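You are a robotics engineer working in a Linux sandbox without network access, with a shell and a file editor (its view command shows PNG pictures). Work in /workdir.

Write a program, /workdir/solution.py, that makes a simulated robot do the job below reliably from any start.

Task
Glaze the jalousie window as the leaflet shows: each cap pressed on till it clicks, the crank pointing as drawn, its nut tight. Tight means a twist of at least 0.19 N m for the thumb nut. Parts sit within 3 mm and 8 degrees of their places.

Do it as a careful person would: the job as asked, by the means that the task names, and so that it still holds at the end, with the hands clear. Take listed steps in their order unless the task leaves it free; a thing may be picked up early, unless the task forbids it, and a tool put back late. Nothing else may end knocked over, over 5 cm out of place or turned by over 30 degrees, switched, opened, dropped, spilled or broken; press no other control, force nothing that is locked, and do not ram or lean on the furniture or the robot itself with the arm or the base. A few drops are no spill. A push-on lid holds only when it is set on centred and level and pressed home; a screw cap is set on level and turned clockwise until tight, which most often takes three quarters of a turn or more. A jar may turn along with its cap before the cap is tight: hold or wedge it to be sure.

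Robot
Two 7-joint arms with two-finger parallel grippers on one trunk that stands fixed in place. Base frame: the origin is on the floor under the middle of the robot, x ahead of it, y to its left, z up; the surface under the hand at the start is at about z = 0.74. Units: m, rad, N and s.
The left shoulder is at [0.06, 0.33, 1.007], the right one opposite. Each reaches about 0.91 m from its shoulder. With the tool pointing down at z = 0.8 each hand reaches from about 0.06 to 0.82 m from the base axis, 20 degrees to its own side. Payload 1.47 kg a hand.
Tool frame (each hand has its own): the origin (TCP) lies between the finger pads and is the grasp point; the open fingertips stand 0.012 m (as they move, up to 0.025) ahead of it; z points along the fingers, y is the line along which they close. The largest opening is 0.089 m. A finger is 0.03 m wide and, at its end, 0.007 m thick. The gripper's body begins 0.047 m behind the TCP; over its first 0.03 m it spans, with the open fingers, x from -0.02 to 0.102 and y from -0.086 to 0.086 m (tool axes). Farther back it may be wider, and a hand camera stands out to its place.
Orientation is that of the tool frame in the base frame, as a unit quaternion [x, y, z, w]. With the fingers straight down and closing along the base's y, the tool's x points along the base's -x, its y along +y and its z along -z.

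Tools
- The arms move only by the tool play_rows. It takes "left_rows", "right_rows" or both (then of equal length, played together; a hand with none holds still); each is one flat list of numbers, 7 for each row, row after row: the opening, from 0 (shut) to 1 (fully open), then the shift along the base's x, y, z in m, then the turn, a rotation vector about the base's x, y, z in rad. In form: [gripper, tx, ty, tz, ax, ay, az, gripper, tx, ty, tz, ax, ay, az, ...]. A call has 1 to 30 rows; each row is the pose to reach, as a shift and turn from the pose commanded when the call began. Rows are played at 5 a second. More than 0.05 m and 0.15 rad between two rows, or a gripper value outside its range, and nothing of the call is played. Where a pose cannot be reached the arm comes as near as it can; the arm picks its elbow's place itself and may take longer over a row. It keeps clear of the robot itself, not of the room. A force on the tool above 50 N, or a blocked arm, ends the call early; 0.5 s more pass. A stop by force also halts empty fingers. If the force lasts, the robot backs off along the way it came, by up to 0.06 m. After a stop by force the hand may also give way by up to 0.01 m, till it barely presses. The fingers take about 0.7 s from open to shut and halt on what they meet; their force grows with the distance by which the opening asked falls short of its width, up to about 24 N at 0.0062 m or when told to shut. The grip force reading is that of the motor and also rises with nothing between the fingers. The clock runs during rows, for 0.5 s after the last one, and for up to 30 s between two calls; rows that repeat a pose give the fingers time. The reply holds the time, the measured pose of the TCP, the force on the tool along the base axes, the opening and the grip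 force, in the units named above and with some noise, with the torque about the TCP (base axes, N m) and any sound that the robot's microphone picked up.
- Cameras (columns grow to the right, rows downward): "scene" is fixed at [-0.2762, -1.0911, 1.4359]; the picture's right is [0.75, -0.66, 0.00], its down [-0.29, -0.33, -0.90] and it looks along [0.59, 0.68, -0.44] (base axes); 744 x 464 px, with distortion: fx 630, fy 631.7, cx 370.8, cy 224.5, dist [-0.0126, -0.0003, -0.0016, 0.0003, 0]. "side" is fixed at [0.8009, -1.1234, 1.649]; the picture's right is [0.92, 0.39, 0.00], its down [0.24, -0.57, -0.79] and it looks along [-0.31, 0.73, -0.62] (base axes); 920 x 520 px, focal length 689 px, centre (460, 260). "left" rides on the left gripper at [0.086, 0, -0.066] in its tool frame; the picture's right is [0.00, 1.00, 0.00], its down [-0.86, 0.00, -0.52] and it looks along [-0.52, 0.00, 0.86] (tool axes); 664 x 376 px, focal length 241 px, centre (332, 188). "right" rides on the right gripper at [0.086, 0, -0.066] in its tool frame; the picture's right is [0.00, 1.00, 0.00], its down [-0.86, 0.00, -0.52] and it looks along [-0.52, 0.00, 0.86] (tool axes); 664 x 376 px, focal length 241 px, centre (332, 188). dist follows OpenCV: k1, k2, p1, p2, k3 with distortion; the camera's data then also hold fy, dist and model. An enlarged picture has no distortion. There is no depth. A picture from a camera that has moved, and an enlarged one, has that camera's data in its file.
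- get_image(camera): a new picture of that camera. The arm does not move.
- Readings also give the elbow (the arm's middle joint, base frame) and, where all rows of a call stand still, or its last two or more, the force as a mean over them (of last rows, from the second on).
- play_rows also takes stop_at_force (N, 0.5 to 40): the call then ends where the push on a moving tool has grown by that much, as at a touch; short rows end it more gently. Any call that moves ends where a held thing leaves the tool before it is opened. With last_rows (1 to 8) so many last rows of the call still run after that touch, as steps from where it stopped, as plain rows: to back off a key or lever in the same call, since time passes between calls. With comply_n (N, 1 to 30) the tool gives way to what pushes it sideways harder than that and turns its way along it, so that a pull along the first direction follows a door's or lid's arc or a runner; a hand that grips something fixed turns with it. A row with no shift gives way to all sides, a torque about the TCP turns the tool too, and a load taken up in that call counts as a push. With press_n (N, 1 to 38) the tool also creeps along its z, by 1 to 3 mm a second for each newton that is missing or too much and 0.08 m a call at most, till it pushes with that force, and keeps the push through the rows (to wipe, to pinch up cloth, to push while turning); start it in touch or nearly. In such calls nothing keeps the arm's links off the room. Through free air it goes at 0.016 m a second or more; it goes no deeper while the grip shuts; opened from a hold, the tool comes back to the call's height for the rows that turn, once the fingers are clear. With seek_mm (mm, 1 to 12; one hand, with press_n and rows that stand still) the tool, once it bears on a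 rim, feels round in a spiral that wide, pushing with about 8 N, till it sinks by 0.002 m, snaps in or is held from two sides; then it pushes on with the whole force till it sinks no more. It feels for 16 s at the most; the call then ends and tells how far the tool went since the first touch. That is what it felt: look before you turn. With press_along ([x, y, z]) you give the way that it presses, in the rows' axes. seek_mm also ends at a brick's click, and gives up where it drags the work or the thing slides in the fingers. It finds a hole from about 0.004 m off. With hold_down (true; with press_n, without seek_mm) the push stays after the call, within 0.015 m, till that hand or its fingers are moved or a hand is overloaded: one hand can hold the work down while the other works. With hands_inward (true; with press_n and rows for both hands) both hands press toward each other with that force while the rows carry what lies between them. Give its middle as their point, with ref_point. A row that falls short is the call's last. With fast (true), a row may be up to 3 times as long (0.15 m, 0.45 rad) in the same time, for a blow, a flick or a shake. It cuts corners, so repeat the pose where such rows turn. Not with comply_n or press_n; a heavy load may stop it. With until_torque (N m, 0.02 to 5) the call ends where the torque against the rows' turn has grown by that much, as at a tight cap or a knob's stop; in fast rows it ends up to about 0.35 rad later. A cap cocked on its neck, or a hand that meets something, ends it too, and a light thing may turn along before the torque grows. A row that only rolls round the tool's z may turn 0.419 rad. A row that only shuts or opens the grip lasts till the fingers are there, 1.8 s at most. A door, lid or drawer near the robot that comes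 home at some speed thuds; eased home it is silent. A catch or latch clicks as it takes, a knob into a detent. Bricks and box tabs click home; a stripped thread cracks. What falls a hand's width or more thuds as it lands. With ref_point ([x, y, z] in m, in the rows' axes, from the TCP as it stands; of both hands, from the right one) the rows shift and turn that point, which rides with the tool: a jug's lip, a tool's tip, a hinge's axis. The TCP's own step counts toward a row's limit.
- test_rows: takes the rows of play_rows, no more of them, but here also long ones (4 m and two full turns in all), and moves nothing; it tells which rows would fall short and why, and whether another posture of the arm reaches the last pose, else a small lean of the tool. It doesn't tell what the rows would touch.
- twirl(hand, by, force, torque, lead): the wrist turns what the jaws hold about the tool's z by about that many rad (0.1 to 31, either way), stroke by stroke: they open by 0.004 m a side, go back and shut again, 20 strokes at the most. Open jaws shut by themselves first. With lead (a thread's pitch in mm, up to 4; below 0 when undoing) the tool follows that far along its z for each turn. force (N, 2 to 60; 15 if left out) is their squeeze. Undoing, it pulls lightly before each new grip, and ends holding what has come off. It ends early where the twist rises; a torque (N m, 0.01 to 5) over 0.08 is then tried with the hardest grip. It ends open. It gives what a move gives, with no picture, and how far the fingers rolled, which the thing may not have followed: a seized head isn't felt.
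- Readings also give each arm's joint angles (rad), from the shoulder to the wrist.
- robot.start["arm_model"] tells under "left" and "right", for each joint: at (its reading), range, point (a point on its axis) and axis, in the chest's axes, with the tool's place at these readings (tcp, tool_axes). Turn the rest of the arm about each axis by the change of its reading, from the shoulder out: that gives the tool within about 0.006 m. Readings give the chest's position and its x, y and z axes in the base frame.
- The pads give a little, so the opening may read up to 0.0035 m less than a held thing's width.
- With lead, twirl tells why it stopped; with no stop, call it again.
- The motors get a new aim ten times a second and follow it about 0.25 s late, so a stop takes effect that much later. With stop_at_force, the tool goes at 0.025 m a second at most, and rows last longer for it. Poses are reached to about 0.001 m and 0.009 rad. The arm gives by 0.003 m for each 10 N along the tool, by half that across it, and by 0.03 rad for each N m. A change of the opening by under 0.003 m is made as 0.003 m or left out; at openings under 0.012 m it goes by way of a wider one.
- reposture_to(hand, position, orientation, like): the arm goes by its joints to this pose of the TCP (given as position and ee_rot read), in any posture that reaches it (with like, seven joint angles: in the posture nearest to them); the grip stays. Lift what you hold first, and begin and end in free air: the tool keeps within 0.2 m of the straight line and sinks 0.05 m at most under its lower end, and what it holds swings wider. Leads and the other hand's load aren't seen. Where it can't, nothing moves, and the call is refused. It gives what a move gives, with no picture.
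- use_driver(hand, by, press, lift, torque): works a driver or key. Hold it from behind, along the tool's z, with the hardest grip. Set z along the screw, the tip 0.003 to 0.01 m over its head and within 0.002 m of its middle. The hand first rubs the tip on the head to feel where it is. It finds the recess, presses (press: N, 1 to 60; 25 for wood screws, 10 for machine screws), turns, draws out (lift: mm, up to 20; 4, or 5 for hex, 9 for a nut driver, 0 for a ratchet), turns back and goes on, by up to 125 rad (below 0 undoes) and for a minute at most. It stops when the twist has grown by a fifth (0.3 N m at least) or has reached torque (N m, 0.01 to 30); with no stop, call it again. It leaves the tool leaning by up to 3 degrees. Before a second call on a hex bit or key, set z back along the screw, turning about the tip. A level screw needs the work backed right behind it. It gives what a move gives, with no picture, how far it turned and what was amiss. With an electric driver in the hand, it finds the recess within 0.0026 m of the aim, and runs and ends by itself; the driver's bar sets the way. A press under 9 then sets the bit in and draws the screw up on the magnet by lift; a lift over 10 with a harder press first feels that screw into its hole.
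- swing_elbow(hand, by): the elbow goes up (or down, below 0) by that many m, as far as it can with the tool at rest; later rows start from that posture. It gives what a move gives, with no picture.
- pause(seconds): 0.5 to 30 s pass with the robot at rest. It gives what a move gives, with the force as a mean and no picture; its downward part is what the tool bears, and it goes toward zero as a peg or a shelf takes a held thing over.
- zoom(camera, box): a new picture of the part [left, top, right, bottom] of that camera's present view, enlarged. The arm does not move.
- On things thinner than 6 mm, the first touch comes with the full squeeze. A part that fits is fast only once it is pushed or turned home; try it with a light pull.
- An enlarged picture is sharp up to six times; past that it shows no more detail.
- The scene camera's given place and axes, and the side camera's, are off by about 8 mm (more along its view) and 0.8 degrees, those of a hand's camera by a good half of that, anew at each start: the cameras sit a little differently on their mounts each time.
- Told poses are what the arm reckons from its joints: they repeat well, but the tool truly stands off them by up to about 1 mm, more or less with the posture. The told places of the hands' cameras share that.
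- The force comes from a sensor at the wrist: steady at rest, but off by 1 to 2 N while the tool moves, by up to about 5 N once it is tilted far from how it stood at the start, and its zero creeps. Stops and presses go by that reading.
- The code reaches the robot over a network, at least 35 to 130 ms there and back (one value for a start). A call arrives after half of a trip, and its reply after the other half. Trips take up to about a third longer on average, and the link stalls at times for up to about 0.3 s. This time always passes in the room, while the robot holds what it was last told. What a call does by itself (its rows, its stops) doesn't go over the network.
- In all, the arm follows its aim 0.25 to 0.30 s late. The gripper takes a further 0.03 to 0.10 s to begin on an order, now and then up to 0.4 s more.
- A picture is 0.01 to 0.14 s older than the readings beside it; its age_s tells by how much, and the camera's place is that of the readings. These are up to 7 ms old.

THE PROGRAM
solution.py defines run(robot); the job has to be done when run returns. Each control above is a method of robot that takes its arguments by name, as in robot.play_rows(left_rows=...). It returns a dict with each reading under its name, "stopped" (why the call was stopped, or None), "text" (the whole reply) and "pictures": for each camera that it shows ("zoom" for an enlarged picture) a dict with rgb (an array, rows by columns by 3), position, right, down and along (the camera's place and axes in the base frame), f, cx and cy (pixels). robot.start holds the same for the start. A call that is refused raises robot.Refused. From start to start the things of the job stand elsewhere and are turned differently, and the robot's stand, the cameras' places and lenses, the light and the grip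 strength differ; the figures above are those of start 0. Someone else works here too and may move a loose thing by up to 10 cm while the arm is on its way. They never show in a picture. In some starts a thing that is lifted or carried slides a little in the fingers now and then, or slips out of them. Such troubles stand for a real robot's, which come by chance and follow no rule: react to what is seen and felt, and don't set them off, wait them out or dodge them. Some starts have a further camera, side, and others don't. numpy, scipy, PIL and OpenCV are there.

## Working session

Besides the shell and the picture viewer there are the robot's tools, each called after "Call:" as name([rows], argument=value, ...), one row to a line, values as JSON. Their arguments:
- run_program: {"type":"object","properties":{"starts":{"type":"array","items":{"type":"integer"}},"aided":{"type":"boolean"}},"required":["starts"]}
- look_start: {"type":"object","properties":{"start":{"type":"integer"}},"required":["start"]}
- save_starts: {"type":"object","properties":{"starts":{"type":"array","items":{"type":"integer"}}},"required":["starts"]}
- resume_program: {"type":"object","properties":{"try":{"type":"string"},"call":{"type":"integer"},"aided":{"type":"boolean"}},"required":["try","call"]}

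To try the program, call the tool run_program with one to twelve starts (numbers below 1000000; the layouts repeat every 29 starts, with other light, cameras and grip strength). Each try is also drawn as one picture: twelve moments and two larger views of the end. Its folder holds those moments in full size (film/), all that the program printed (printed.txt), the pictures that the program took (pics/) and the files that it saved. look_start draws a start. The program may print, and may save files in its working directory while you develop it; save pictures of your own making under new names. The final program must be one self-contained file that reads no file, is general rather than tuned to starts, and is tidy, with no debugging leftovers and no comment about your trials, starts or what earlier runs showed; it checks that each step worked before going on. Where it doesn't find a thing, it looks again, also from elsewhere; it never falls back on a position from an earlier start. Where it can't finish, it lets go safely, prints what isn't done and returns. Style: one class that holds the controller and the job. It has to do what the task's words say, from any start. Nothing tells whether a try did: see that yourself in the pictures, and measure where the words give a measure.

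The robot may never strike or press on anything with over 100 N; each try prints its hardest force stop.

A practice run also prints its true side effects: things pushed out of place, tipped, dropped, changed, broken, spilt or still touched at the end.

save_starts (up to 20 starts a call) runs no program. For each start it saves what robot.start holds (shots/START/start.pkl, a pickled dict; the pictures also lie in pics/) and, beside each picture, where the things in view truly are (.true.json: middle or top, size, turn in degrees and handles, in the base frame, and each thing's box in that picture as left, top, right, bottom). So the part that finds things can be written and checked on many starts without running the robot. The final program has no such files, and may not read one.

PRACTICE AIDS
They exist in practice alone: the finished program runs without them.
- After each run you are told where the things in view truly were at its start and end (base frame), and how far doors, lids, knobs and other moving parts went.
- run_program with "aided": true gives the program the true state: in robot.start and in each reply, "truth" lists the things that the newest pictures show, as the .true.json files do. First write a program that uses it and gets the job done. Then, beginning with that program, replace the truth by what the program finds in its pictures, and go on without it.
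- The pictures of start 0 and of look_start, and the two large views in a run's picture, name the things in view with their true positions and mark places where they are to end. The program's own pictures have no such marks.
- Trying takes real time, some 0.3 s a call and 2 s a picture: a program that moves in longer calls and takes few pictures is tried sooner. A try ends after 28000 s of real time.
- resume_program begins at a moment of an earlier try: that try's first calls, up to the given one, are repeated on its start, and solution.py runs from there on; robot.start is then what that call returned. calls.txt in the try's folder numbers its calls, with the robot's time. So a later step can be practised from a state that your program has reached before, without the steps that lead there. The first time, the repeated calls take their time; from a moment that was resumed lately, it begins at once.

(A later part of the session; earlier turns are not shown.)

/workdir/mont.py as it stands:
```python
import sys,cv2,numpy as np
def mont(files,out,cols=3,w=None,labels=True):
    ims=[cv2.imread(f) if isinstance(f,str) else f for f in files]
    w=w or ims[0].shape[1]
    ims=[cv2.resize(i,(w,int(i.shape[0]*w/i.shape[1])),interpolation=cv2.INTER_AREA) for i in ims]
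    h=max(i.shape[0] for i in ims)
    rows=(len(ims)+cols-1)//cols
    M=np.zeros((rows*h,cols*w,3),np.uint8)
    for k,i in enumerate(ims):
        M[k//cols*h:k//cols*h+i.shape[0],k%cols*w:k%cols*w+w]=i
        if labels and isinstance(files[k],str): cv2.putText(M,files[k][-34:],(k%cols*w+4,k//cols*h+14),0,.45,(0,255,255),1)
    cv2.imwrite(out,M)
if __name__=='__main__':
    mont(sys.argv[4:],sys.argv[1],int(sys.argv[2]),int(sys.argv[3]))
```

Call:
run_program(starts=[87,88,89,90,91,92,93,94,95,96,97,98])

```text
start 87: the program ran to its end; ended at 763 s after 515 calls; force stops 0; side effects: none; picture: runs/044_start87/film.png
truly, at the start (base frame, m): green slat middle [0.49, 0.353, 0.798], turned -105.0 degrees; green slat middle [0.47, 0.276, 0.798], turned -105.0 degrees; frosted slat middle [0.501, 0.392, 0.798], turned -105.0 degrees; frosted slat middle [0.48, 0.315, 0.798], turned -105.0 degrees; window crank middle [0.346, -0.29, 0.757], turned -8.0 degrees; clip cap middle [0.43, -0.058, 0.748], turned -169.0 degrees; clip cap middle [0.469, 0.018, 0.748], turned 69.0 degrees; clip cap middle [0.664, -0.385, 0.748], turned 147.0 degrees; clip cap middle [0.573, -0.29, 0.748], turned 19.0 degrees; clip cap middle [0.378, -0.396, 0.748], turned -85.0 degrees; clip cap middle [0.525, -0.263, 0.748], turned -26.0 degrees; clip cap middle [0.518, -0.022, 0.748], turned -7.0 degrees; clip cap middle [0.642, -0.029, 0.748], turned -114.0 degrees; thumb nut middle [0.545, -0.528, 0.747], turned -17.0 degrees; slat holder middle [0.485, 0.334, 0.76], turned -105.0 degrees
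truly, at the end (base frame, m): green slat middle [0.465, 0.072, 0.804], turned -90.0 degrees; green slat middle [0.465, 0.16, 0.804], turned -90.0 degrees; frosted slat middle [0.466, -0.107, 0.804], turned -90.0 degrees; frosted slat middle [0.465, -0.018, 0.804], turned -90.0 degrees; window crank middle [0.385, -0.2, 0.813], turned -30.0 degrees; clip cap middle [0.359, -0.018, 0.863], turned 90.0 degrees; clip cap middle [0.359, 0.071, 0.863], turned 90.0 degrees; clip cap middle [0.571, 0.16, 0.863], turned 90.0 degrees; clip cap middle [0.571, 0.071, 0.863], turned 90.0 degrees; clip cap middle [0.571, -0.107, 0.863], turned -90.0 degrees; clip cap middle [0.359, 0.16, 0.863], turned -90.0 degrees; clip cap middle [0.571, -0.018, 0.863], turned -90.0 degrees; clip cap middle [0.359, -0.107, 0.863], turned 91.0 degrees; thumb nut middle [0.36, -0.185, 0.815], turned 34.0 degrees; slat holder middle [0.485, 0.335, 0.76], turned -105.0 degrees
real 1104

start 88: the program ran to its end; ended at 784 s after 574 calls; force stops 0; side effects: none; picture: runs/044_start88/film.png
truly, at the start (base frame, m): green slat middle [0.559, 0.49, 0.798], turned -113.0 degrees; green slat middle [0.527, 0.417, 0.798], turned -113.0 degrees; frosted slat middle [0.575, 0.527, 0.798], turned -113.0 degrees; frosted slat middle [0.543, 0.454, 0.798], turned -113.0 degrees; window crank middle [0.465, 0.207, 0.757], turned 173.0 degrees; clip cap middle [0.413, -0.024, 0.748], turned 153.0 degrees; clip cap middle [0.662, -0.294, 0.748], turned -124.0 degrees; clip cap middle [0.506, 0.081, 0.748], turned 70.0 degrees; clip cap middle [0.31, -0.155, 0.748], turned 55.0 degrees; clip cap middle [0.442, -0.219, 0.748], turned 173.0 degrees; clip cap middle [0.586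, -0.181, 0.748], turned -4.0 degrees; clip cap middle [0.569, -0.002, 0.748], turned -89.0 degrees; clip cap middle [0.684, -0.249, 0.748], turned 158.0 degrees; thumb nut middle [0.302, -0.234, 0.747], turned -103.0 degrees; slat holder middle [0.551, 0.472, 0.76], turned -113.0 degrees; leaflet middle [0.794, 0.127, 0.873], turned -88.0 degrees
truly, at the end (base frame, m): green slat middle [0.415, 0.22, 0.804], turned -90.0 degrees; green slat middle [0.416, 0.309, 0.804], turned -90.0 degrees; frosted slat middle [0.416, 0.042, 0.804], turned -90.0 degrees; frosted slat middle [0.415, 0.131, 0.804], turned -90.0 degrees; window crank middle [0.335, -0.05, 0.813], turned -30.0 degrees; clip cap middle [0.309, 0.221, 0.863], turned 91.0 degrees; clip cap middle [0.521, 0.043, 0.863], turned 90.0 degrees; clip cap middle [0.309, 0.043, 0.863], turned -90.0 degrees; clip cap middle [0.309, 0.31, 0.863], turned 89.0 degrees; clip cap middle [0.521, 0.31, 0.863], turned -90.0 degrees; clip cap middle [0.521, 0.132, 0.863], turned -91.0 degrees; clip cap middle [0.309, 0.132, 0.863], turned -91.0 degrees; clip cap middle [0.521, 0.221, 0.863], turned 90.0 degrees; thumb nut middle [0.31, -0.035, 0.815], turned -126.0 degrees; slat holder middle [0.55, 0.471, 0.76], turned -113.0 degrees
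real 1179

start 89: the program ran to its end; ended at 705 s after 509 calls; force stops 0; side effects: none; picture: runs/044_start89/film.png
truly, at the start (base frame, m): green slat middle [0.427, 0.565, 0.798], turned -77.0 degrees; green slat middle [0.444, 0.487, 0.798], turned -77.0 degrees; frosted slat middle [0.418, 0.604, 0.798], turned -77.0 degrees; frosted slat middle [0.435, 0.526, 0.798], turned -77.0 degrees; window crank middle [0.52, 0.115, 0.757], turned -124.0 degrees; clip cap middle [0.411, 0.031, 0.748], turned -140.0 degrees; clip cap middle [0.673, -0.326, 0.748], turned 95.0 degrees; clip cap middle [0.462, -0.128, 0.748], turned -104.0 degrees; clip cap middle [0.3, 0.0, 0.748], turned 101.0 degrees; clip cap middle [0.322, -0.272, 0.748], turned 56.0 degrees; clip cap middle [0.576, -0.328, 0.748], turned -94.0 degrees; clip cap middle [0.517, 0.034, 0.748], turned -66.0 degrees; clip cap middle [0.399, -0.107, 0.748], turned -116.0 degrees; thumb nut middle [0.622, -0.06, 0.747], turned 12.0 degrees; slat holder middle [0.431, 0.546, 0.76], turned -77.0 degrees
truly, at the end (base frame, m): green slat middle [0.465, 0.27, 0.804], turned -90.0 degrees; green slat middle [0.464, 0.359, 0.804], turned -90.0 degrees; frosted slat middle [0.465, 0.092, 0.804], turned -90.0 degrees; frosted slat middle [0.465, 0.181, 0.804], turned -90.0 degrees; window crank middle [0.385, 0.0, 0.813], turned -30.0 degrees; clip cap middle [0.359, 0.093, 0.863], turned 89.0 degrees; clip cap middle [0.571, 0.182, 0.863], turned 91.0 degrees; clip cap middle [0.571, 0.271, 0.863], turned -90.0 degrees; clip cap middle [0.359, 0.271, 0.863], turned 90.0 degrees; clip cap middle [0.571, 0.36, 0.863], turned 90.0 degrees; clip cap middle [0.359, 0.36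, 0.863], turned -90.0 degrees; clip cap middle [0.359, 0.182, 0.863], turned -90.0 degrees; clip cap middle [0.571, 0.093, 0.863], turned -90.0 degrees; thumb nut middle [0.36, 0.015, 0.815], turned -2.0 degrees; slat holder middle [0.431, 0.545, 0.76], turned -78.0 degrees
real 1055

start 90: the program ran to its end; ended at 818 s after 576 calls; force stops 0; side effects: none; picture: runs/044_start90/film.png
truly, at the start (base frame, m): green slat middle [0.529, 0.464, 0.798], turned -97.0 degrees; green slat middle [0.519, 0.384, 0.798], turned -97.0 degrees; frosted slat middle [0.534, 0.503, 0.798], turned -97.0 degrees; frosted slat middle [0.524, 0.424, 0.798], turned -97.0 degrees; window crank middle [0.632, 0.106, 0.757], turned 38.0 degrees; clip cap middle [0.737, -0.049, 0.748], turned -58.0 degrees; clip cap middle [0.54, -0.167, 0.748], turned 18.0 degrees; clip cap middle [0.771, -0.097, 0.748], turned 126.0 degrees; clip cap middle [0.649, -0.209, 0.748], turned -11.0 degrees; clip cap middle [0.54, 0.029, 0.748], turned 117.0 degrees; clip cap middle [0.489, -0.012, 0.748], turned -52.0 degrees; clip cap middle [0.643, -0.051, 0.748], turned 18.0 degrees; clip cap middle [0.488, -0.208, 0.748], turned -143.0 degrees; thumb nut middle [0.579, -0.283, 0.747], turned 138.0 degrees; slat holder middle [0.526, 0.444, 0.76], turned -97.0 degrees
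truly, at the end (base frame, m): green slat middle [0.566, 0.171, 0.804], turned -90.0 degrees; green slat middle [0.566, 0.26, 0.804], turned -90.0 degrees; frosted slat middle [0.565, -0.007, 0.804], turned -90.0 degrees; frosted slat middle [0.566, 0.082, 0.804], turned -90.0 degrees; window crank middle [0.485, -0.1, 0.813], turned -31.0 degrees; clip cap middle [0.459, -0.007, 0.863], turned -91.0 degrees; clip cap middle [0.459, 0.26, 0.863], turned -90.0 degrees; clip cap middle [0.459, 0.171, 0.863], turned 90.0 degrees; clip cap middle [0.671, -0.007, 0.863], turned -90.0 degrees; clip cap middle [0.459, 0.082, 0.863], turned 90.0 degrees; clip cap middle [0.671, 0.171, 0.863], turned -90.0 degrees; clip cap middle [0.671, 0.26, 0.863], turned -90.0 degrees; clip cap middle [0.671, 0.082, 0.863], turned -91.0 degrees; thumb nut middle [0.46, -0.085, 0.815], turned 126.0 degrees; slat holder middle [0.526, 0.444, 0.76], turned -97.0 degrees
real 1157

start 91: the program ran to its end; ended at 741 s after 534 calls; force stops 0; side effects: none; picture: runs/044_start91/film.png
truly, at the start (base frame, m): green slat middle [0.66, 0.47, 0.798], turned -93.0 degrees; green slat middle [0.656, 0.39, 0.798], turned -93.0 degrees; frosted slat middle [0.661, 0.51, 0.798], turned -93.0 degrees; frosted slat middle [0.658, 0.43, 0.798], turned -93.0 degrees; window crank middle [0.611, 0.045, 0.757], turned 28.0 degrees; clip cap middle [0.508, -0.305, 0.748], turned 171.0 degrees; clip cap middle [0.463, -0.381, 0.748], turned 136.0 degrees; clip cap middle [0.606, -0.18, 0.748], turned -83.0 degrees; clip cap middle [0.552, -0.081, 0.748], turned -101.0 degrees; clip cap middle [0.558, -0.239, 0.748], turned 145.0 degrees; clip cap middle [0.482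, -0.172, 0.748], turned 81.0 degrees; clip cap middle [0.677, -0.358, 0.748], turned 73.0 degrees; clip cap middle [0.567, -0.468, 0.748], turned 87.0 degrees; thumb nut middle [0.666, -0.079, 0.747], turned 85.0 degrees
truly, at the end (base frame, m): green slat middle [0.565, 0.171, 0.804], turned -90.0 degrees; green slat middle [0.565, 0.26, 0.804], turned -90.0 degrees; frosted slat middle [0.565, -0.006, 0.804], turned -90.0 degrees; frosted slat middle [0.566, 0.083, 0.804], turned -90.0 degrees; window crank middle [0.485, -0.1, 0.813], turned -31.0 degrees; clip cap middle [0.671, -0.007, 0.863], turned 90.0 degrees; clip cap middle [0.671, 0.171, 0.863], turned -91.0 degrees; clip cap middle [0.459, 0.171, 0.863], turned -90.0 degrees; clip cap middle [0.459, -0.007, 0.863], turned 90.0 degrees; clip cap middle [0.671, 0.26, 0.863], turned 90.0 degrees; clip cap middle [0.459, 0.082, 0.863], turned 90.0 degrees; clip cap middle [0.671, 0.082, 0.863], turned 89.0 degrees; clip cap middle [0.459, 0.26, 0.863], turned 90.0 degrees; thumb nut middle [0.46, -0.085, 0.815], turned 77.0 degrees; slat holder middle [0.659, 0.451, 0.76], turned -92.0 degrees
real 1079

start 92: the program ran to its end; ended at 804 s after 570 calls; force stops 0; side effects: none; picture: runs/044_start92/film.png
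truly, at the start (base frame, m): green slat middle [0.554, 0.463, 0.798], turned -85.0 degrees; green slat middle [0.562, 0.383, 0.798], turned -85.0 degrees; frosted slat middle [0.551, 0.503, 0.798], turned -85.0 degrees; frosted slat middle [0.558, 0.423, 0.798], turned -85.0 degrees; window crank middle [0.718, -0.195, 0.757], turned -82.0 degrees; clip cap middle [0.495, 0.135, 0.748], turned -17.0 degrees; clip cap middle [0.478, -0.476, 0.748], turned -45.0 degrees; clip cap middle [0.726, -0.317, 0.748], turned 13.0 degrees; clip cap middle [0.493, -0.088, 0.748], turned 110.0 degrees; clip cap middle [0.451, -0.302, 0.748], turned 72.0 degrees; clip cap middle [0.598, -0.124, 0.748], turned 24.0 degrees; clip cap middle [0.46, -0.029, 0.748], turned 73.0 degrees; clip cap middle [0.771, -0.257, 0.748], turned -66.0 degrees; thumb nut middle [0.585, -0.247, 0.747], turned -56.0 degrees; slat holder middle [0.556, 0.443, 0.76], turned -85.0 degrees
truly, at the end (base frame, m): green slat middle [0.516, 0.122, 0.804], turned -90.0 degrees; green slat middle [0.516, 0.211, 0.804], turned -90.0 degrees; frosted slat middle [0.516, -0.056, 0.804], turned -90.0 degrees; frosted slat middle [0.515, 0.033, 0.804], turned -90.0 degrees; window crank middle [0.435, -0.15, 0.813], turned -31.0 degrees; clip cap middle [0.621, 0.21, 0.863], turned -91.0 degrees; clip cap middle [0.621, 0.121, 0.863], turned -90.0 degrees; clip cap middle [0.621, -0.057, 0.863], turned 90.0 degrees; clip cap middle [0.409, 0.032, 0.863], turned 90.0 degrees; clip cap middle [0.409, 0.121, 0.863], turned -90.0 degrees; clip cap middle [0.409, -0.057, 0.863], turned -90.0 degrees; clip cap middle [0.409, 0.21, 0.863], turned 90.0 degrees; clip cap middle [0.621, 0.032, 0.863], turned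 -90.0 degrees; thumb nut middle [0.41, -0.135, 0.815], turned -70.0 degrees; slat holder middle [0.556, 0.444, 0.76], turned -85.0 degrees
real 1153

start 93: the program ran to its end; ended at 843 s after 565 calls; force stops 0; side effects: none; picture: runs/044_start93/film.png
truly, at the start (base frame, m): green slat middle [0.659, 0.412, 0.798], turned -90.0 degrees; green slat middle [0.659, 0.332, 0.798], turned -90.0 degrees; frosted slat middle [0.659, 0.452, 0.798], turned -90.0 degrees; frosted slat middle [0.659, 0.372, 0.798], turned -90.0 degrees; window crank middle [0.451, -0.218, 0.757], turned 65.0 degrees; clip cap middle [0.656, -0.036, 0.748], turned -32.0 degrees; clip cap middle [0.786, -0.052, 0.748], turned -145.0 degrees; clip cap middle [0.676, -0.318, 0.748], turned 118.0 degrees; clip cap middle [0.549, -0.059, 0.748], turned -111.0 degrees; clip cap middle [0.417, -0.336, 0.748], turned 146.0 degrees; clip cap middle [0.588, -0.207, 0.748], turned 168.0 degrees; clip cap middle [0.68, -0.193, 0.748], turned -92.0 degrees; clip cap middle [0.599, -0.113, 0.748], turned 36.0 degrees; thumb nut middle [0.739, -0.198, 0.747], turned 161.0 degrees; slat holder middle [0.659, 0.392, 0.76], turned -90.0 degrees
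truly, at the end (base frame, m): green slat middle [0.566, 0.12, 0.804], turned -90.0 degrees; green slat middle [0.565, 0.209, 0.804], turned -90.0 degrees; frosted slat middle [0.565, -0.058, 0.804], turned -90.0 degrees; frosted slat middle [0.565, 0.031, 0.804], turned -90.0 degrees; window crank middle [0.485, -0.15, 0.813], turned -31.0 degrees; clip cap middle [0.459, 0.032, 0.863], turned -90.0 degrees; clip cap middle [0.671, -0.057, 0.863], turned -91.0 degrees; clip cap middle [0.671, 0.121, 0.863], turned 90.0 degrees; clip cap middle [0.459, 0.121, 0.863], turned 89.0 degrees; clip cap middle [0.671, 0.21, 0.863], turned 90.0 degrees; clip cap middle [0.459, 0.21, 0.863], turned 90.0 degrees; clip cap middle [0.459, -0.057, 0.863], turned -90.0 degrees; clip cap middle [0.671, 0.032, 0.863], turned -90.0 degrees; thumb nut middle [0.46, -0.135, 0.815], turned 179.0 degrees
real 1206

start 94: the program ran to its end; ended at 672 s after 503 calls; force stops 0; side effects: none; picture: runs/044_start94/film.png
truly, at the start (base frame, m): green slat middle [0.402, 0.341, 0.798], turned -91.0 degrees; green slat middle [0.4, 0.261, 0.798], turned -91.0 degrees; frosted slat middle [0.402, 0.381, 0.798], turned -91.0 degrees; frosted slat middle [0.401, 0.301, 0.798], turned -91.0 degrees; window crank middle [0.657, -0.53, 0.757], turned 31.0 degrees; clip cap middle [0.443, 0.079, 0.748], turned 159.0 degrees; clip cap middle [0.671, -0.107, 0.748], turned -128.0 degrees; clip cap middle [0.45, -0.374, 0.748], turned 130.0 degrees; clip cap middle [0.595, -0.369, 0.748], turned -164.0 degrees; clip cap middle [0.615, -0.227, 0.748], turned 170.0 degrees; clip cap middle [0.528, -0.519, 0.748], turned -109.0 degrees; clip cap middle [0.385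, -0.253, 0.748], turned -15.0 degrees; clip cap middle [0.659, -0.3, 0.748], turned 102.0 degrees; thumb nut middle [0.463, -0.156, 0.747], turned 120.0 degrees; slat holder middle [0.401, 0.321, 0.76], turned -91.0 degrees
truly, at the end (base frame, m): green slat middle [0.466, 0.072, 0.804], turned -90.0 degrees; green slat middle [0.465, 0.16, 0.804], turned -90.0 degrees; frosted slat middle [0.465, -0.106, 0.804], turned -90.0 degrees; frosted slat middle [0.465, -0.017, 0.804], turned -90.0 degrees; window crank middle [0.385, -0.2, 0.813], turned -31.0 degrees; clip cap middle [0.359, 0.16, 0.863], turned 90.0 degrees; clip cap middle [0.359, -0.018, 0.863], turned -90.0 degrees; clip cap middle [0.571, 0.16, 0.863], turned -90.0 degrees; clip cap middle [0.571, -0.018, 0.863], turned -90.0 degrees; clip cap middle [0.359, -0.107, 0.863], turned 90.0 degrees; clip cap middle [0.571, -0.107, 0.863], turned -90.0 degrees; clip cap middle [0.359, 0.071, 0.863], turned -90.0 degrees; clip cap middle [0.571, 0.071, 0.863], turned 89.0 degrees; thumb nut middle [0.36, -0.185, 0.815], turned 91.0 degrees; slat holder middle [0.401, 0.321, 0.76], turned -91.0 degrees
real 997

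start 95: the program ran to its end; ended at 774 s after 555 calls; force stops 0; side effects: none; picture: runs/044_start95/film.png
truly, at the start (base frame, m): green slat middle [0.469, 0.346, 0.798], turned -69.0 degrees; green slat middle [0.497, 0.271, 0.798], turned -69.0 degrees; frosted slat middle [0.455, 0.383, 0.798], turned -69.0 degrees; frosted slat middle [0.483, 0.309, 0.798], turned -69.0 degrees; window crank middle [0.532, -0.17, 0.757], turned -162.0 degrees; clip cap middle [0.572, -0.531, 0.748], turned -11.0 degrees; clip cap middle [0.756, -0.411, 0.748], turned -75.0 degrees; clip cap middle [0.607, -0.261, 0.748], turned -138.0 degrees; clip cap middle [0.3, -0.217, 0.748], turned 133.0 degrees; clip cap middle [0.506, -0.058, 0.748], turned -98.0 degrees; clip cap middle [0.436, -0.014, 0.748], turned -105.0 degrees; clip cap middle [0.468, -0.114, 0.748], turned -84.0 degrees; clip cap middle [0.548, -0.252, 0.748], turned -76.0 degrees; thumb nut middle [0.411, -0.092, 0.747], turned -179.0 degrees; slat holder middle [0.476, 0.327, 0.76], turned -69.0 degrees
truly, at the end (base frame, m): green slat middle [0.466, 0.072, 0.804], turned -90.0 degrees; green slat middle [0.465, 0.16, 0.804], turned -90.0 degrees; frosted slat middle [0.465, -0.107, 0.804], turned -90.0 degrees; frosted slat middle [0.465, -0.018, 0.804], turned -90.0 degrees; window crank middle [0.385, -0.2, 0.813], turned -30.0 degrees; clip cap middle [0.571, 0.16, 0.863], turned 90.0 degrees; clip cap middle [0.571, -0.018, 0.863], turned -91.0 degrees; clip cap middle [0.571, 0.071, 0.863], turned 90.0 degrees; clip cap middle [0.359, -0.018, 0.863], turned 90.0 degrees; clip cap middle [0.571, -0.107, 0.863], turned 90.0 degrees; clip cap middle [0.359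, 0.071, 0.863], turned 89.0 degrees; clip cap middle [0.359, 0.16, 0.863], turned -90.0 degrees; clip cap middle [0.359, -0.107, 0.863], turned -90.0 degrees; thumb nut middle [0.36, -0.185, 0.815], turned 82.0 degrees; slat holder middle [0.476, 0.328, 0.76], turned -69.0 degrees
real 1094

start 96: the program ran to its end; ended at 701 s after 497 calls; force stops 0; side effects: none; picture: runs/044_start96/film.png
truly, at the start (base frame, m): green slat middle [0.6, 0.304, 0.798], turned -98.0 degrees; green slat middle [0.589, 0.225, 0.798], turned -98.0 degrees; frosted slat middle [0.605, 0.344, 0.798], turned -98.0 degrees; frosted slat middle [0.595, 0.264, 0.798], turned -98.0 degrees; window crank middle [0.731, -0.314, 0.757], turned -75.0 degrees; clip cap middle [0.425, -0.36, 0.748], turned 148.0 degrees; clip cap middle [0.572, -0.318, 0.748], turned -27.0 degrees; clip cap middle [0.476, -0.371, 0.748], turned -167.0 degrees; clip cap middle [0.674, -0.371, 0.748], turned 140.0 degrees; clip cap middle [0.821, -0.39, 0.748], turned -14.0 degrees; clip cap middle [0.669, -0.436, 0.748], turned -108.0 degrees; clip cap middle [0.397, -0.293, 0.748], turned 74.0 degrees; clip cap middle [0.589, -0.432, 0.748], turned 91.0 degrees; thumb nut middle [0.589, -0.239, 0.747], turned -17.0 degrees; slat holder middle [0.597, 0.284, 0.76], turned -98.0 degrees
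truly, at the end (base frame, m): green slat middle [0.566, 0.022, 0.804], turned -90.0 degrees; green slat middle [0.566, 0.111, 0.804], turned -90.0 degrees; frosted slat middle [0.564, -0.157, 0.804], turned -90.0 degrees; frosted slat middle [0.565, -0.067, 0.804], turned -90.0 degrees; window crank middle [0.485, -0.25, 0.813], turned -30.0 degrees; clip cap middle [0.459, 0.021, 0.863], turned 90.0 degrees; clip cap middle [0.671, -0.068, 0.863], turned -90.0 degrees; clip cap middle [0.459, 0.11, 0.863], turned 90.0 degrees; clip cap middle [0.671, 0.11, 0.863], turned 90.0 degrees; clip cap middle [0.671, -0.157, 0.863], turned -90.0 degrees; clip cap middle [0.671, 0.021, 0.863], turned -91.0 degrees; clip cap middle [0.459, -0.157, 0.863], turned 90.0 degrees; clip cap middle [0.459, -0.068, 0.863], turned 89.0 degrees; thumb nut middle [0.46, -0.235, 0.815], turned 36.0 degrees
real 1078

start 97: the program ran to its end; ended at 426 s after 315 calls; force stops 0; side effects: none; picture: runs/044_start97/film.png
truly, at the start (base frame, m): green slat middle [0.602, 0.309, 0.798], turned -58.0 degrees; green slat middle [0.644, 0.241, 0.798], turned -58.0 degrees; frosted slat middle [0.581, 0.343, 0.798], turned -58.0 degrees; frosted slat middle [0.623, 0.275, 0.798], turned -58.0 degrees; window crank middle [0.459, -0.53, 0.757], turned -124.0 degrees; clip cap middle [0.564, -0.434, 0.748], turned -169.0 degrees; clip cap middle [0.569, -0.3, 0.748], turned -116.0 degrees; clip cap middle [0.633, -0.546, 0.748], turned 82.0 degrees; clip cap middle [0.704, -0.508, 0.748], turned 39.0 degrees; clip cap middle [0.416, -0.377, 0.748], turned 147.0 degrees; clip cap middle [0.584, 0.003, 0.748], turned -127.0 degrees; clip cap middle [0.712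, -0.415, 0.748], turned 25.0 degrees; clip cap middle [0.522, -0.126, 0.748], turned 49.0 degrees; thumb nut middle [0.61, -0.368, 0.747], turned -72.0 degrees; slat holder middle [0.613, 0.292, 0.76], turned -58.0 degrees
truly, at the end (base frame, m): green slat middle [0.566, 0.022, 0.804], turned -90.0 degrees; green slat middle [0.566, 0.111, 0.804], turned -90.0 degrees; frosted slat middle [0.579, 0.347, 0.798], turned -58.0 degrees; frosted slat middle [0.565, -0.067, 0.804], turned -90.0 degrees; window crank middle [0.459, -0.53, 0.757], turned -124.0 degrees; clip cap middle [0.564, -0.434, 0.748], turned -169.0 degrees; clip cap middle [0.569, -0.3, 0.748], turned -116.0 degrees; clip cap middle [0.633, -0.546, 0.748], turned 82.0 degrees; clip cap middle [0.704, -0.508, 0.748], turned 39.0 degrees; clip cap middle [0.416, -0.377, 0.748], turned 147.0 degrees; clip cap middle [0.511, -0.315, 0.748], turned 180.0 degrees; clip cap middle [0.712, -0.415, 0.748], turned 25.0 degrees; clip cap middle [0.451, -0.316, 0.75], turned 0.0 degrees; thumb nut middle [0.61, -0.368, 0.747], turned -72.0 degrees
real 754

start 98: the program ran to its end; ended at 1002 s after 698 calls; force stops 0; side effects: none; picture: runs/044_start98/film.png
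truly, at the start (base frame, m): green slat middle [0.735, 0.32, 0.798], turned -64.0 degrees; green slat middle [0.771, 0.248, 0.798], turned -64.0 degrees; frosted slat middle [0.717, 0.355, 0.798], turned -64.0 degrees; frosted slat middle [0.753, 0.284, 0.798], turned -64.0 degrees; window crank middle [0.568, -0.039, 0.757], turned 50.0 degrees; clip cap middle [0.723, -0.354, 0.748], turned -137.0 degrees; clip cap middle [0.643, -0.093, 0.748], turned -113.0 degrees; clip cap middle [0.484, -0.298, 0.748], turned 179.0 degrees; clip cap middle [0.773, -0.243, 0.748], turned -110.0 degrees; clip cap middle [0.811, -0.102, 0.748], turned -21.0 degrees; clip cap middle [0.664, -0.587, 0.748], turned 180.0 degrees; clip cap middle [0.693, -0.226, 0.748], turned -163.0 degrees; clip cap middle [0.641, -0.291, 0.748], turned 78.0 degrees; thumb nut middle [0.49, -0.513, 0.747], turned 95.0 degrees
truly, at the end (base frame, m): green slat middle [0.615, 0.021, 0.804], turned -90.0 degrees; green slat middle [0.615, 0.109, 0.804], turned -90.0 degrees; frosted slat middle [0.616, -0.158, 0.804], turned -90.0 degrees; frosted slat middle [0.615, -0.069, 0.804], turned -90.0 degrees; window crank middle [0.535, -0.25, 0.813], turned -31.0 degrees; clip cap middle [0.509, -0.068, 0.863], turned -90.0 degrees; clip cap middle [0.721, -0.157, 0.863], turned 89.0 degrees; clip cap middle [0.509, 0.021, 0.863], turned 90.0 degrees; clip cap middle [0.721, -0.068, 0.863], turned -90.0 degrees; clip cap middle [0.721, 0.11, 0.863], turned -90.0 degrees; clip cap middle [0.721, 0.021, 0.863], turned -90.0 degrees; clip cap middle [0.509, 0.11, 0.863], turned 90.0 degrees; clip cap middle [0.509, -0.157, 0.863], turned -90.0 degrees; thumb nut middle [0.51, -0.235, 0.815],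 turned 63.0 degrees
real 1350
```

```bash
cd /workdir; W=140 ./sm 044; cat o0.txt; W=170 ./lg runs/044_start97 | sed -n '/== slat_3/,$p' | head -70
```

```text
### 044_start87  == the_thumb_nut: call 512 t=757 real=1100
The window is glazed.
### 044_start88  == the_thumb_nut: call 571 t=778 real=1175
 [438] t=586.4 play_rows {'fast': True} STOP stopped in row 6 (right hand): the held thing left the tool ['heard: thud']
the crank: the crank slipped from the fingers
 [454] t=609.0 play_rows {'fast': True} STOP stopped in row 9 (right hand): the held thing left the tool []
the crank: the crank slipped from the fingers
The window is glazed.
### 044_start89  == the_thumb_nut: call 506 t=699 real=1049
The window is glazed.
### 044_start90  == the_thumb_nut: call 573 t=813 real=1153
The window is glazed.
### 044_start91  == the_thumb_nut: call 531 t=735 real=1075
far cap 4: a cap is no longer where it lay
The window is glazed.
### 044_start92  == the_thumb_nut: call 564 t=799 real=1149
slat 1: the slat does not sit in the fingers as it should
the thumb nut: the nut does not sit in the fingers as it should
The window is glazed.
### 044_start93  == the_thumb_nut: call 562 t=836 real=1202
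The window is glazed.
### 044_start94  == the_thumb_nut: call 497 t=667 real=993
The window is glazed.
### 044_start95  == the_thumb_nut: call 552 t=769 real=1090
The window is glazed.
### 044_start96  == the_thumb_nut: call 491 t=695 real=1073
clearing the frame: a nut is no longer where it lay
near cap 1: the right hand does not reach where it should
The window is glazed.
### 044_start97  == slat_4: call 311 t=419 real=749
 [80] t=108.9 play_rows {'fast': True} STOP stopped in row 10 (right hand): the held thing left the tool ['heard: thud']
clearing the frame: the cap slipped from the fingers
 [224] t=315.7 play_rows {'fast': False} STOP stopped in row 4 (left hand): the held thing left the tool []
slat 4: the slat slipped from the fingers
slat 4: the slats are not in sight
slat 4: the slats are not in sight
slat 4: the slats are not in sight
slat 4: the slats are not in sight
slat 4: the slats are not in sight
slat 4: the slats are not in sight
slat 4: the slats are not in sight
Not done: slat 4, far cap 1, far cap 2, far cap 3, far cap 4, near cap 1, near cap 2, near cap 3, near cap 4, the crank, the thumb nut
### 044_start98  == the_thumb_nut: call 695 t=996 real=1347
 [299] t=427.8 play_rows {'fast': True} STOP stopped in row 8 (right hand): the held thing left the tool ['heard: thud, thud']
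far cap 1: the cap slipped from the fingers
 [565] t=805.6 play_rows {'fast': True} STOP stopped in row 7 (right hand): the held thing left the tool ['heard: thud']
the crank: the crank slipped from the fingers
The window is glazed.
 0.101  .   .   .   .   .   .   .   .   .  
 0.090  .   .   X0  X0  X0  X0  X0  .   .  
 0.078  .   X0  X0  X0  X0  X0  X0  X0  X0 
 0.060  .   X0  g2  g0  g0  g0  g2  X0  .  
 0.030  .   g0  g1  g1  g1  g1  g1  g1  .  
 0.000  .   X0  g1  g0  g0  g1  g1  g1  .  
-0.030  .   g0  g2  g1  g0  g1  g2  X0  .  
-0.060  .   X0  g2  g2  g0  g0  g2  X0  .  
-0.078  .   X0  X0  X0  X0  X0  X0  X0  .  
-0.090  .   X0  X0  X0  X0  X0  X0  .   .  
-0.101  .   .   .   .   .   .   .   .   .  
bad 32 of 61
== slat_3: call 213 t=304 real=576
 [224] t=315.7 {'fast': False} STOP stopped in row 4 (left hand): the held thing left the tool; the commanded pose is now the measured one []
slat 4: the slat slipped from the fingers
 fit#116 [230] find_holder m0.00 n145 d [0.4 -0. 0. 0. 0. -0. ]
 fit#117 [230] find_holder m0.14 n144 d [-6.5 1.8 0. -0. -0. 0.1]
 fit#118 [230] find_holder m0.13 n130 d [7.4 2.2 0. -0. 0. -0.4]
 fit#119 [230] find_holder m0.00 n126 d [0. 0. 0. 0. 0. 0.]
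 fit#120 [230] find_holder m0.15 n129 d [-1.6 1.8 0. -0. -0. 0.1]
 fit#121 [230] find_holder m0.13 n126 d [3.6 2.4 0. -0. 0. -0.2]
 fit#122 [230] find_holder m0.00 n120 d [-0. 0. 0. 0. 0. -0.]
 fit#123 [230] find_holder m0.15 n124 d [-1. 1.8 0. -0. -0. 0.1]
 fit#124 [230] find_holder m0.13 n123 d [-7. 2.7 -0. -0. 0. 0.1]
 fit#125 [233] find_holder m0.00 n120 d [0. 0. 0. 0. 0. 0.]
 fit#126 [233] find_holder m0.17 n123 d [5.7 2.4 0. -0. 0. 0.2]
 fit#127 [233] find_holder m0.10 n120 d [0.7 -3.3 -0. 0. -0. 0.4]
 fit#128 [233] find_holder m0.00 n126 d [0. 0. 0. 0. 0. 0.]
 fit#129 [233] find_holder m0.17 n126 d [-5.3 2.3 0. -0. -0. 0.2]
 fit#130 [233] find_holder m0.15 n120 d [6.1 3.9 0. -0. 0. -0.7]
 fit#131 [233] find_holder m0.00 n110 d [0. 0. 0. 0. 0. 0.]
 fit#132 [233] find_holder m0.18 n110 d [3.8 2.5 0. -0. 0. 0.1]
 fit#133 [233] find_holder m0.19 n104 d [1.2 2.2 0. -0. 0. 0. ]
 fit#134 [236] find_holder m0.00 n145 d [0. 0. 0. 0. 0. 0.]
 fit#135 [236] find_holder m0.16 n143 d [-6. 3.9 -0. -0. 0. 1. ]
 fit#136 [236] find_holder m0.08 n144 d [-2.8 0.5 -0. -0. -0. 1.5]
 fit#137 [236] find_holder m0.00 n129 d [0. 0. 0. 0. 0. 0.]
 fit#138 [236] find_holder m0.16 n129 d [-3.9 2.9 -0. -0. 0. 0. ]
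 fit#139 [236] find_holder m0.09 n143 d [-6.1 5.3 0. -0. -0. 0.7]
 fit#140 [236] find_holder m0.00 n123 d [0. 0. 0. 0. 0. 0.]
 fit#141 [236] find_holder m0.15 n124 d [-7.2 3. -0. -0. -0. 0.2]
 fit#142 [236] find_holder m0.07 n122 d [5. -2.1 -0. 0. 0. -0.3]
 fit#143 [239] find_holder m0.00 n86 d [-0. 0.1 0. -0. -0. 0. ]
 fit#144 [239] find_holder m0.19 n86 d [-3.8 0. 0. 0. -0. 0. ]
 fit#145 [239] find_holder m0.15 n87 d [3.4 0.3 -0. 0. -0. -0.2]
 fit#146 [239] find_holder m0.00 n92 d [0. 0.3 0. -0. -0. 0. ]
 fit#147 [239] find_holder m0.20 n92 d [-2.3 0.1 0. 0. -0. 0. ]
 fit#148 [239] find_holder m0.15 n94 d [0.6 -2.3 -0. 0. -0. 0.4]
 fit#149 [239] find_holder m0.00 n110 d [0. 0.3 0. -0. 0. 0. ]
 fit#150 [239] find_holder m0.21 n110 d [2.9 0.1 -0. -0. 0. 0. ]
 fit#151 [239] find_holder m0.15 n111 d [-5.3 -3.5 0. 0. -0. 0.9]
slat 4: the slats are not in sight
 fit#152 [242] find_holder m0.00 n66 d [-0. 0. 0. -0. -0. 0.]
 fit#153 [242] find_holder m0.23 n76 d [-1.2 3.2 0. -0. -0. 0.1]
 fit#154 [242] find_holder m0.22 n111 d [6.1 4. 0. -0. 0. 0.1]
 fit#155 [242] find_holder m0.00 n68 d [0. 0. 0. 0. 0. 0.]
 fit#156 [242] find_holder m0.25 n90 d [-6.8 3.2 0. -0. -0. 0.2]
 fit#157 [242] find_holder m0.21 n111 d [-5.7 4. 0. -0. -0. 0.1]
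 fit#158 [242] find_holder m0.00 n70 d [0. 0. 0. 0. 0. 0.]
 fit#159 [242] find_holder m0.26 n99 d [3.7 3.2 0. -0. 0. 0.1]
 fit#160 [242] find_holder m0.23 n111 d [5.2 4. 0. -0. -0. 0. ]
 fit#161 [245] find_holder m0.01 n111 d [3.2 0. 0. -0. 0. -0.1]
 fit#162 [245] find_holder m0.18 n110 d [-1.6 1.4 0. -0. -0. 0.1]
 fit#163 [245] find_holder m0.06 n110 d [-4.3 0.5 -0. -0. -0. 0.5]
 fit#164 [245] find_holder m0.00 n127 d [0. 0. 0. 0. 0. 0.]
 fit#165 [245] find_holder m0.14 n129 d [-0.6 1.4 0. -0. -0. 0.1]
 fit#166 [245] find_holder m0.05 n126 d [3.9 -1.7 0. -0. -0. -0.5]
 fit#167 [245] find_holder m0.00 n120 d [-0. 0. 0. -0. -0. 0.]
 fit#168 [245] find_holder m0.16 n123 d [-2. 1.4 0. -0. -0. 0. ]
 fit#169 [245] find_holder m0.06 n123 d [-1. 0.9 0. -0. -0. 0.1]
 fit#170 [248] find_holder m0.00 n121 d [-0. 0.1 0. -0. -0. 0. ]
 fit#171 [248] find_holder m0.14 n123 d [4. 0.9 -0. -0. 0. 0.2]
 fit#172 [248] find_holder m0.12 n119 d [-2.5 2.3 0. -0. 0. -0.3]
 fit#173 [248] find_holder m0.00 n126 d [-0. 0.1 0. -0. -0. 0. ]
 fit#174 [248] find_holder m0.14 n129 d [5.3 0.9 -0. -0. 0. 0.2]
 fit#175 [248] find_holder m0.13 n126 d [-0.2 -2.3 -0. 0. -0. 0.3]
 fit#176 [248] find_holder m0.00 n145 d [-0. 0.1 0. -0. -0. 0. ]
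 fit#177 [248] find_holder m0.12 n145 d [3.8 1.1 -0. -0. 0. -0. ]
 fit#178 [248] find_holder m0.14 n146 d [-3. -4.9 -0. 0. -0. 0.8]
 fit#179 [251] find_holder m0.00 n110 d [0. 0. 0. 0. 0. 0.]
 fit#180 [251] find_holder m0.19 n111 d [5. 1.9 -0. -0. 0. -0. ]
 fit#181 [251] find_holder m0.09 n109 d [-6.4 2. 0. -0. -0. 0.6]
```

```bash
cd /workdir; grep find_holder runs/044_start97/log.txt | head -22 | awk '{print $1,$2,$4,$5}' | tr '\n' ' '; rm -f v/a.png; python3 mont.py v/a.png 2 900 runs/044_start97/fit/120.jpg runs/044_start97/fit/129.jpg runs/044_start97/fit/150.jpg runs/044_start97/fit/159.jpg; for d in runs/04[034]_*; do grep find_holder $d/log.txt | awk '{m=substr($4,2); if(m>b[$2])b[$2]=m} END{for(k in b) printf "%s ", b[k]; printf "| "}'; done
```

```text
fit#3 [35] m0.41 n353 fit#4 [35] m0.44 n376 fit#5 [35] m0.45 n394 fit#6 [35] m0.41 n360 fit#7 [35] m0.44 n388 fit#8 [35] m0.45 n404 fit#9 [35] m0.21 n396 fit#10 [35] m0.43 n382 fit#11 [35] m0.26 n403 fit#27 [84] m0.22 n410 fit#28 [84] m0.25 n444 fit#29 [84] m0.22 n444 fit#30 [84] m0.28 n416 fit#31 [84] m0.33 n448 fit#32 [84] m0.34 n448 fit#33 [84] m0.17 n433 fit#34 [84] m0.21 n444 fit#35 [84] m0.18 n444 fit#116 [230] m0.00 n145 fit#117 [230] m0.14 n144 fit#118 [230] m0.13 n130 fit#119 [230] m0.00 n126 0.43 | 0.43 0.44 0.51 | 0.40 0.41 | 0.44 0.40 0.44 | 0.41 0.44 | 0.48 0.48 | 0.44 0.49 | 0.42 0.45 | 0.42 | 0.44 0.52 | 0.38 0.42 | 0.38 0.38 | 0.40 0.41 0.44 | 0.45 0.48 | 0.45 0.50 | 0.42 0.42 | 0.44 | 0.34 0.36 0.40 0.35 | 0.49 0.48 | 0.43 0.40 | 0.50 0.57 | 0.49 | 0.49 0.45 | 0.41 0.39 | 0.40 0.43 | 0.46 0.46 | 0.18 0.21 0.20 0.18 0.18 0.21 0.24 0.24 0.25 0.14 0.15 0.27 0.16 0.16 0.17 0.19 0.19 0.14 0.17 0.34 0.20 0.21 0.23 0.21 0.16 0.45 0.26 0.26 0.17 0.15 | 0.44 0.48 | 
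```

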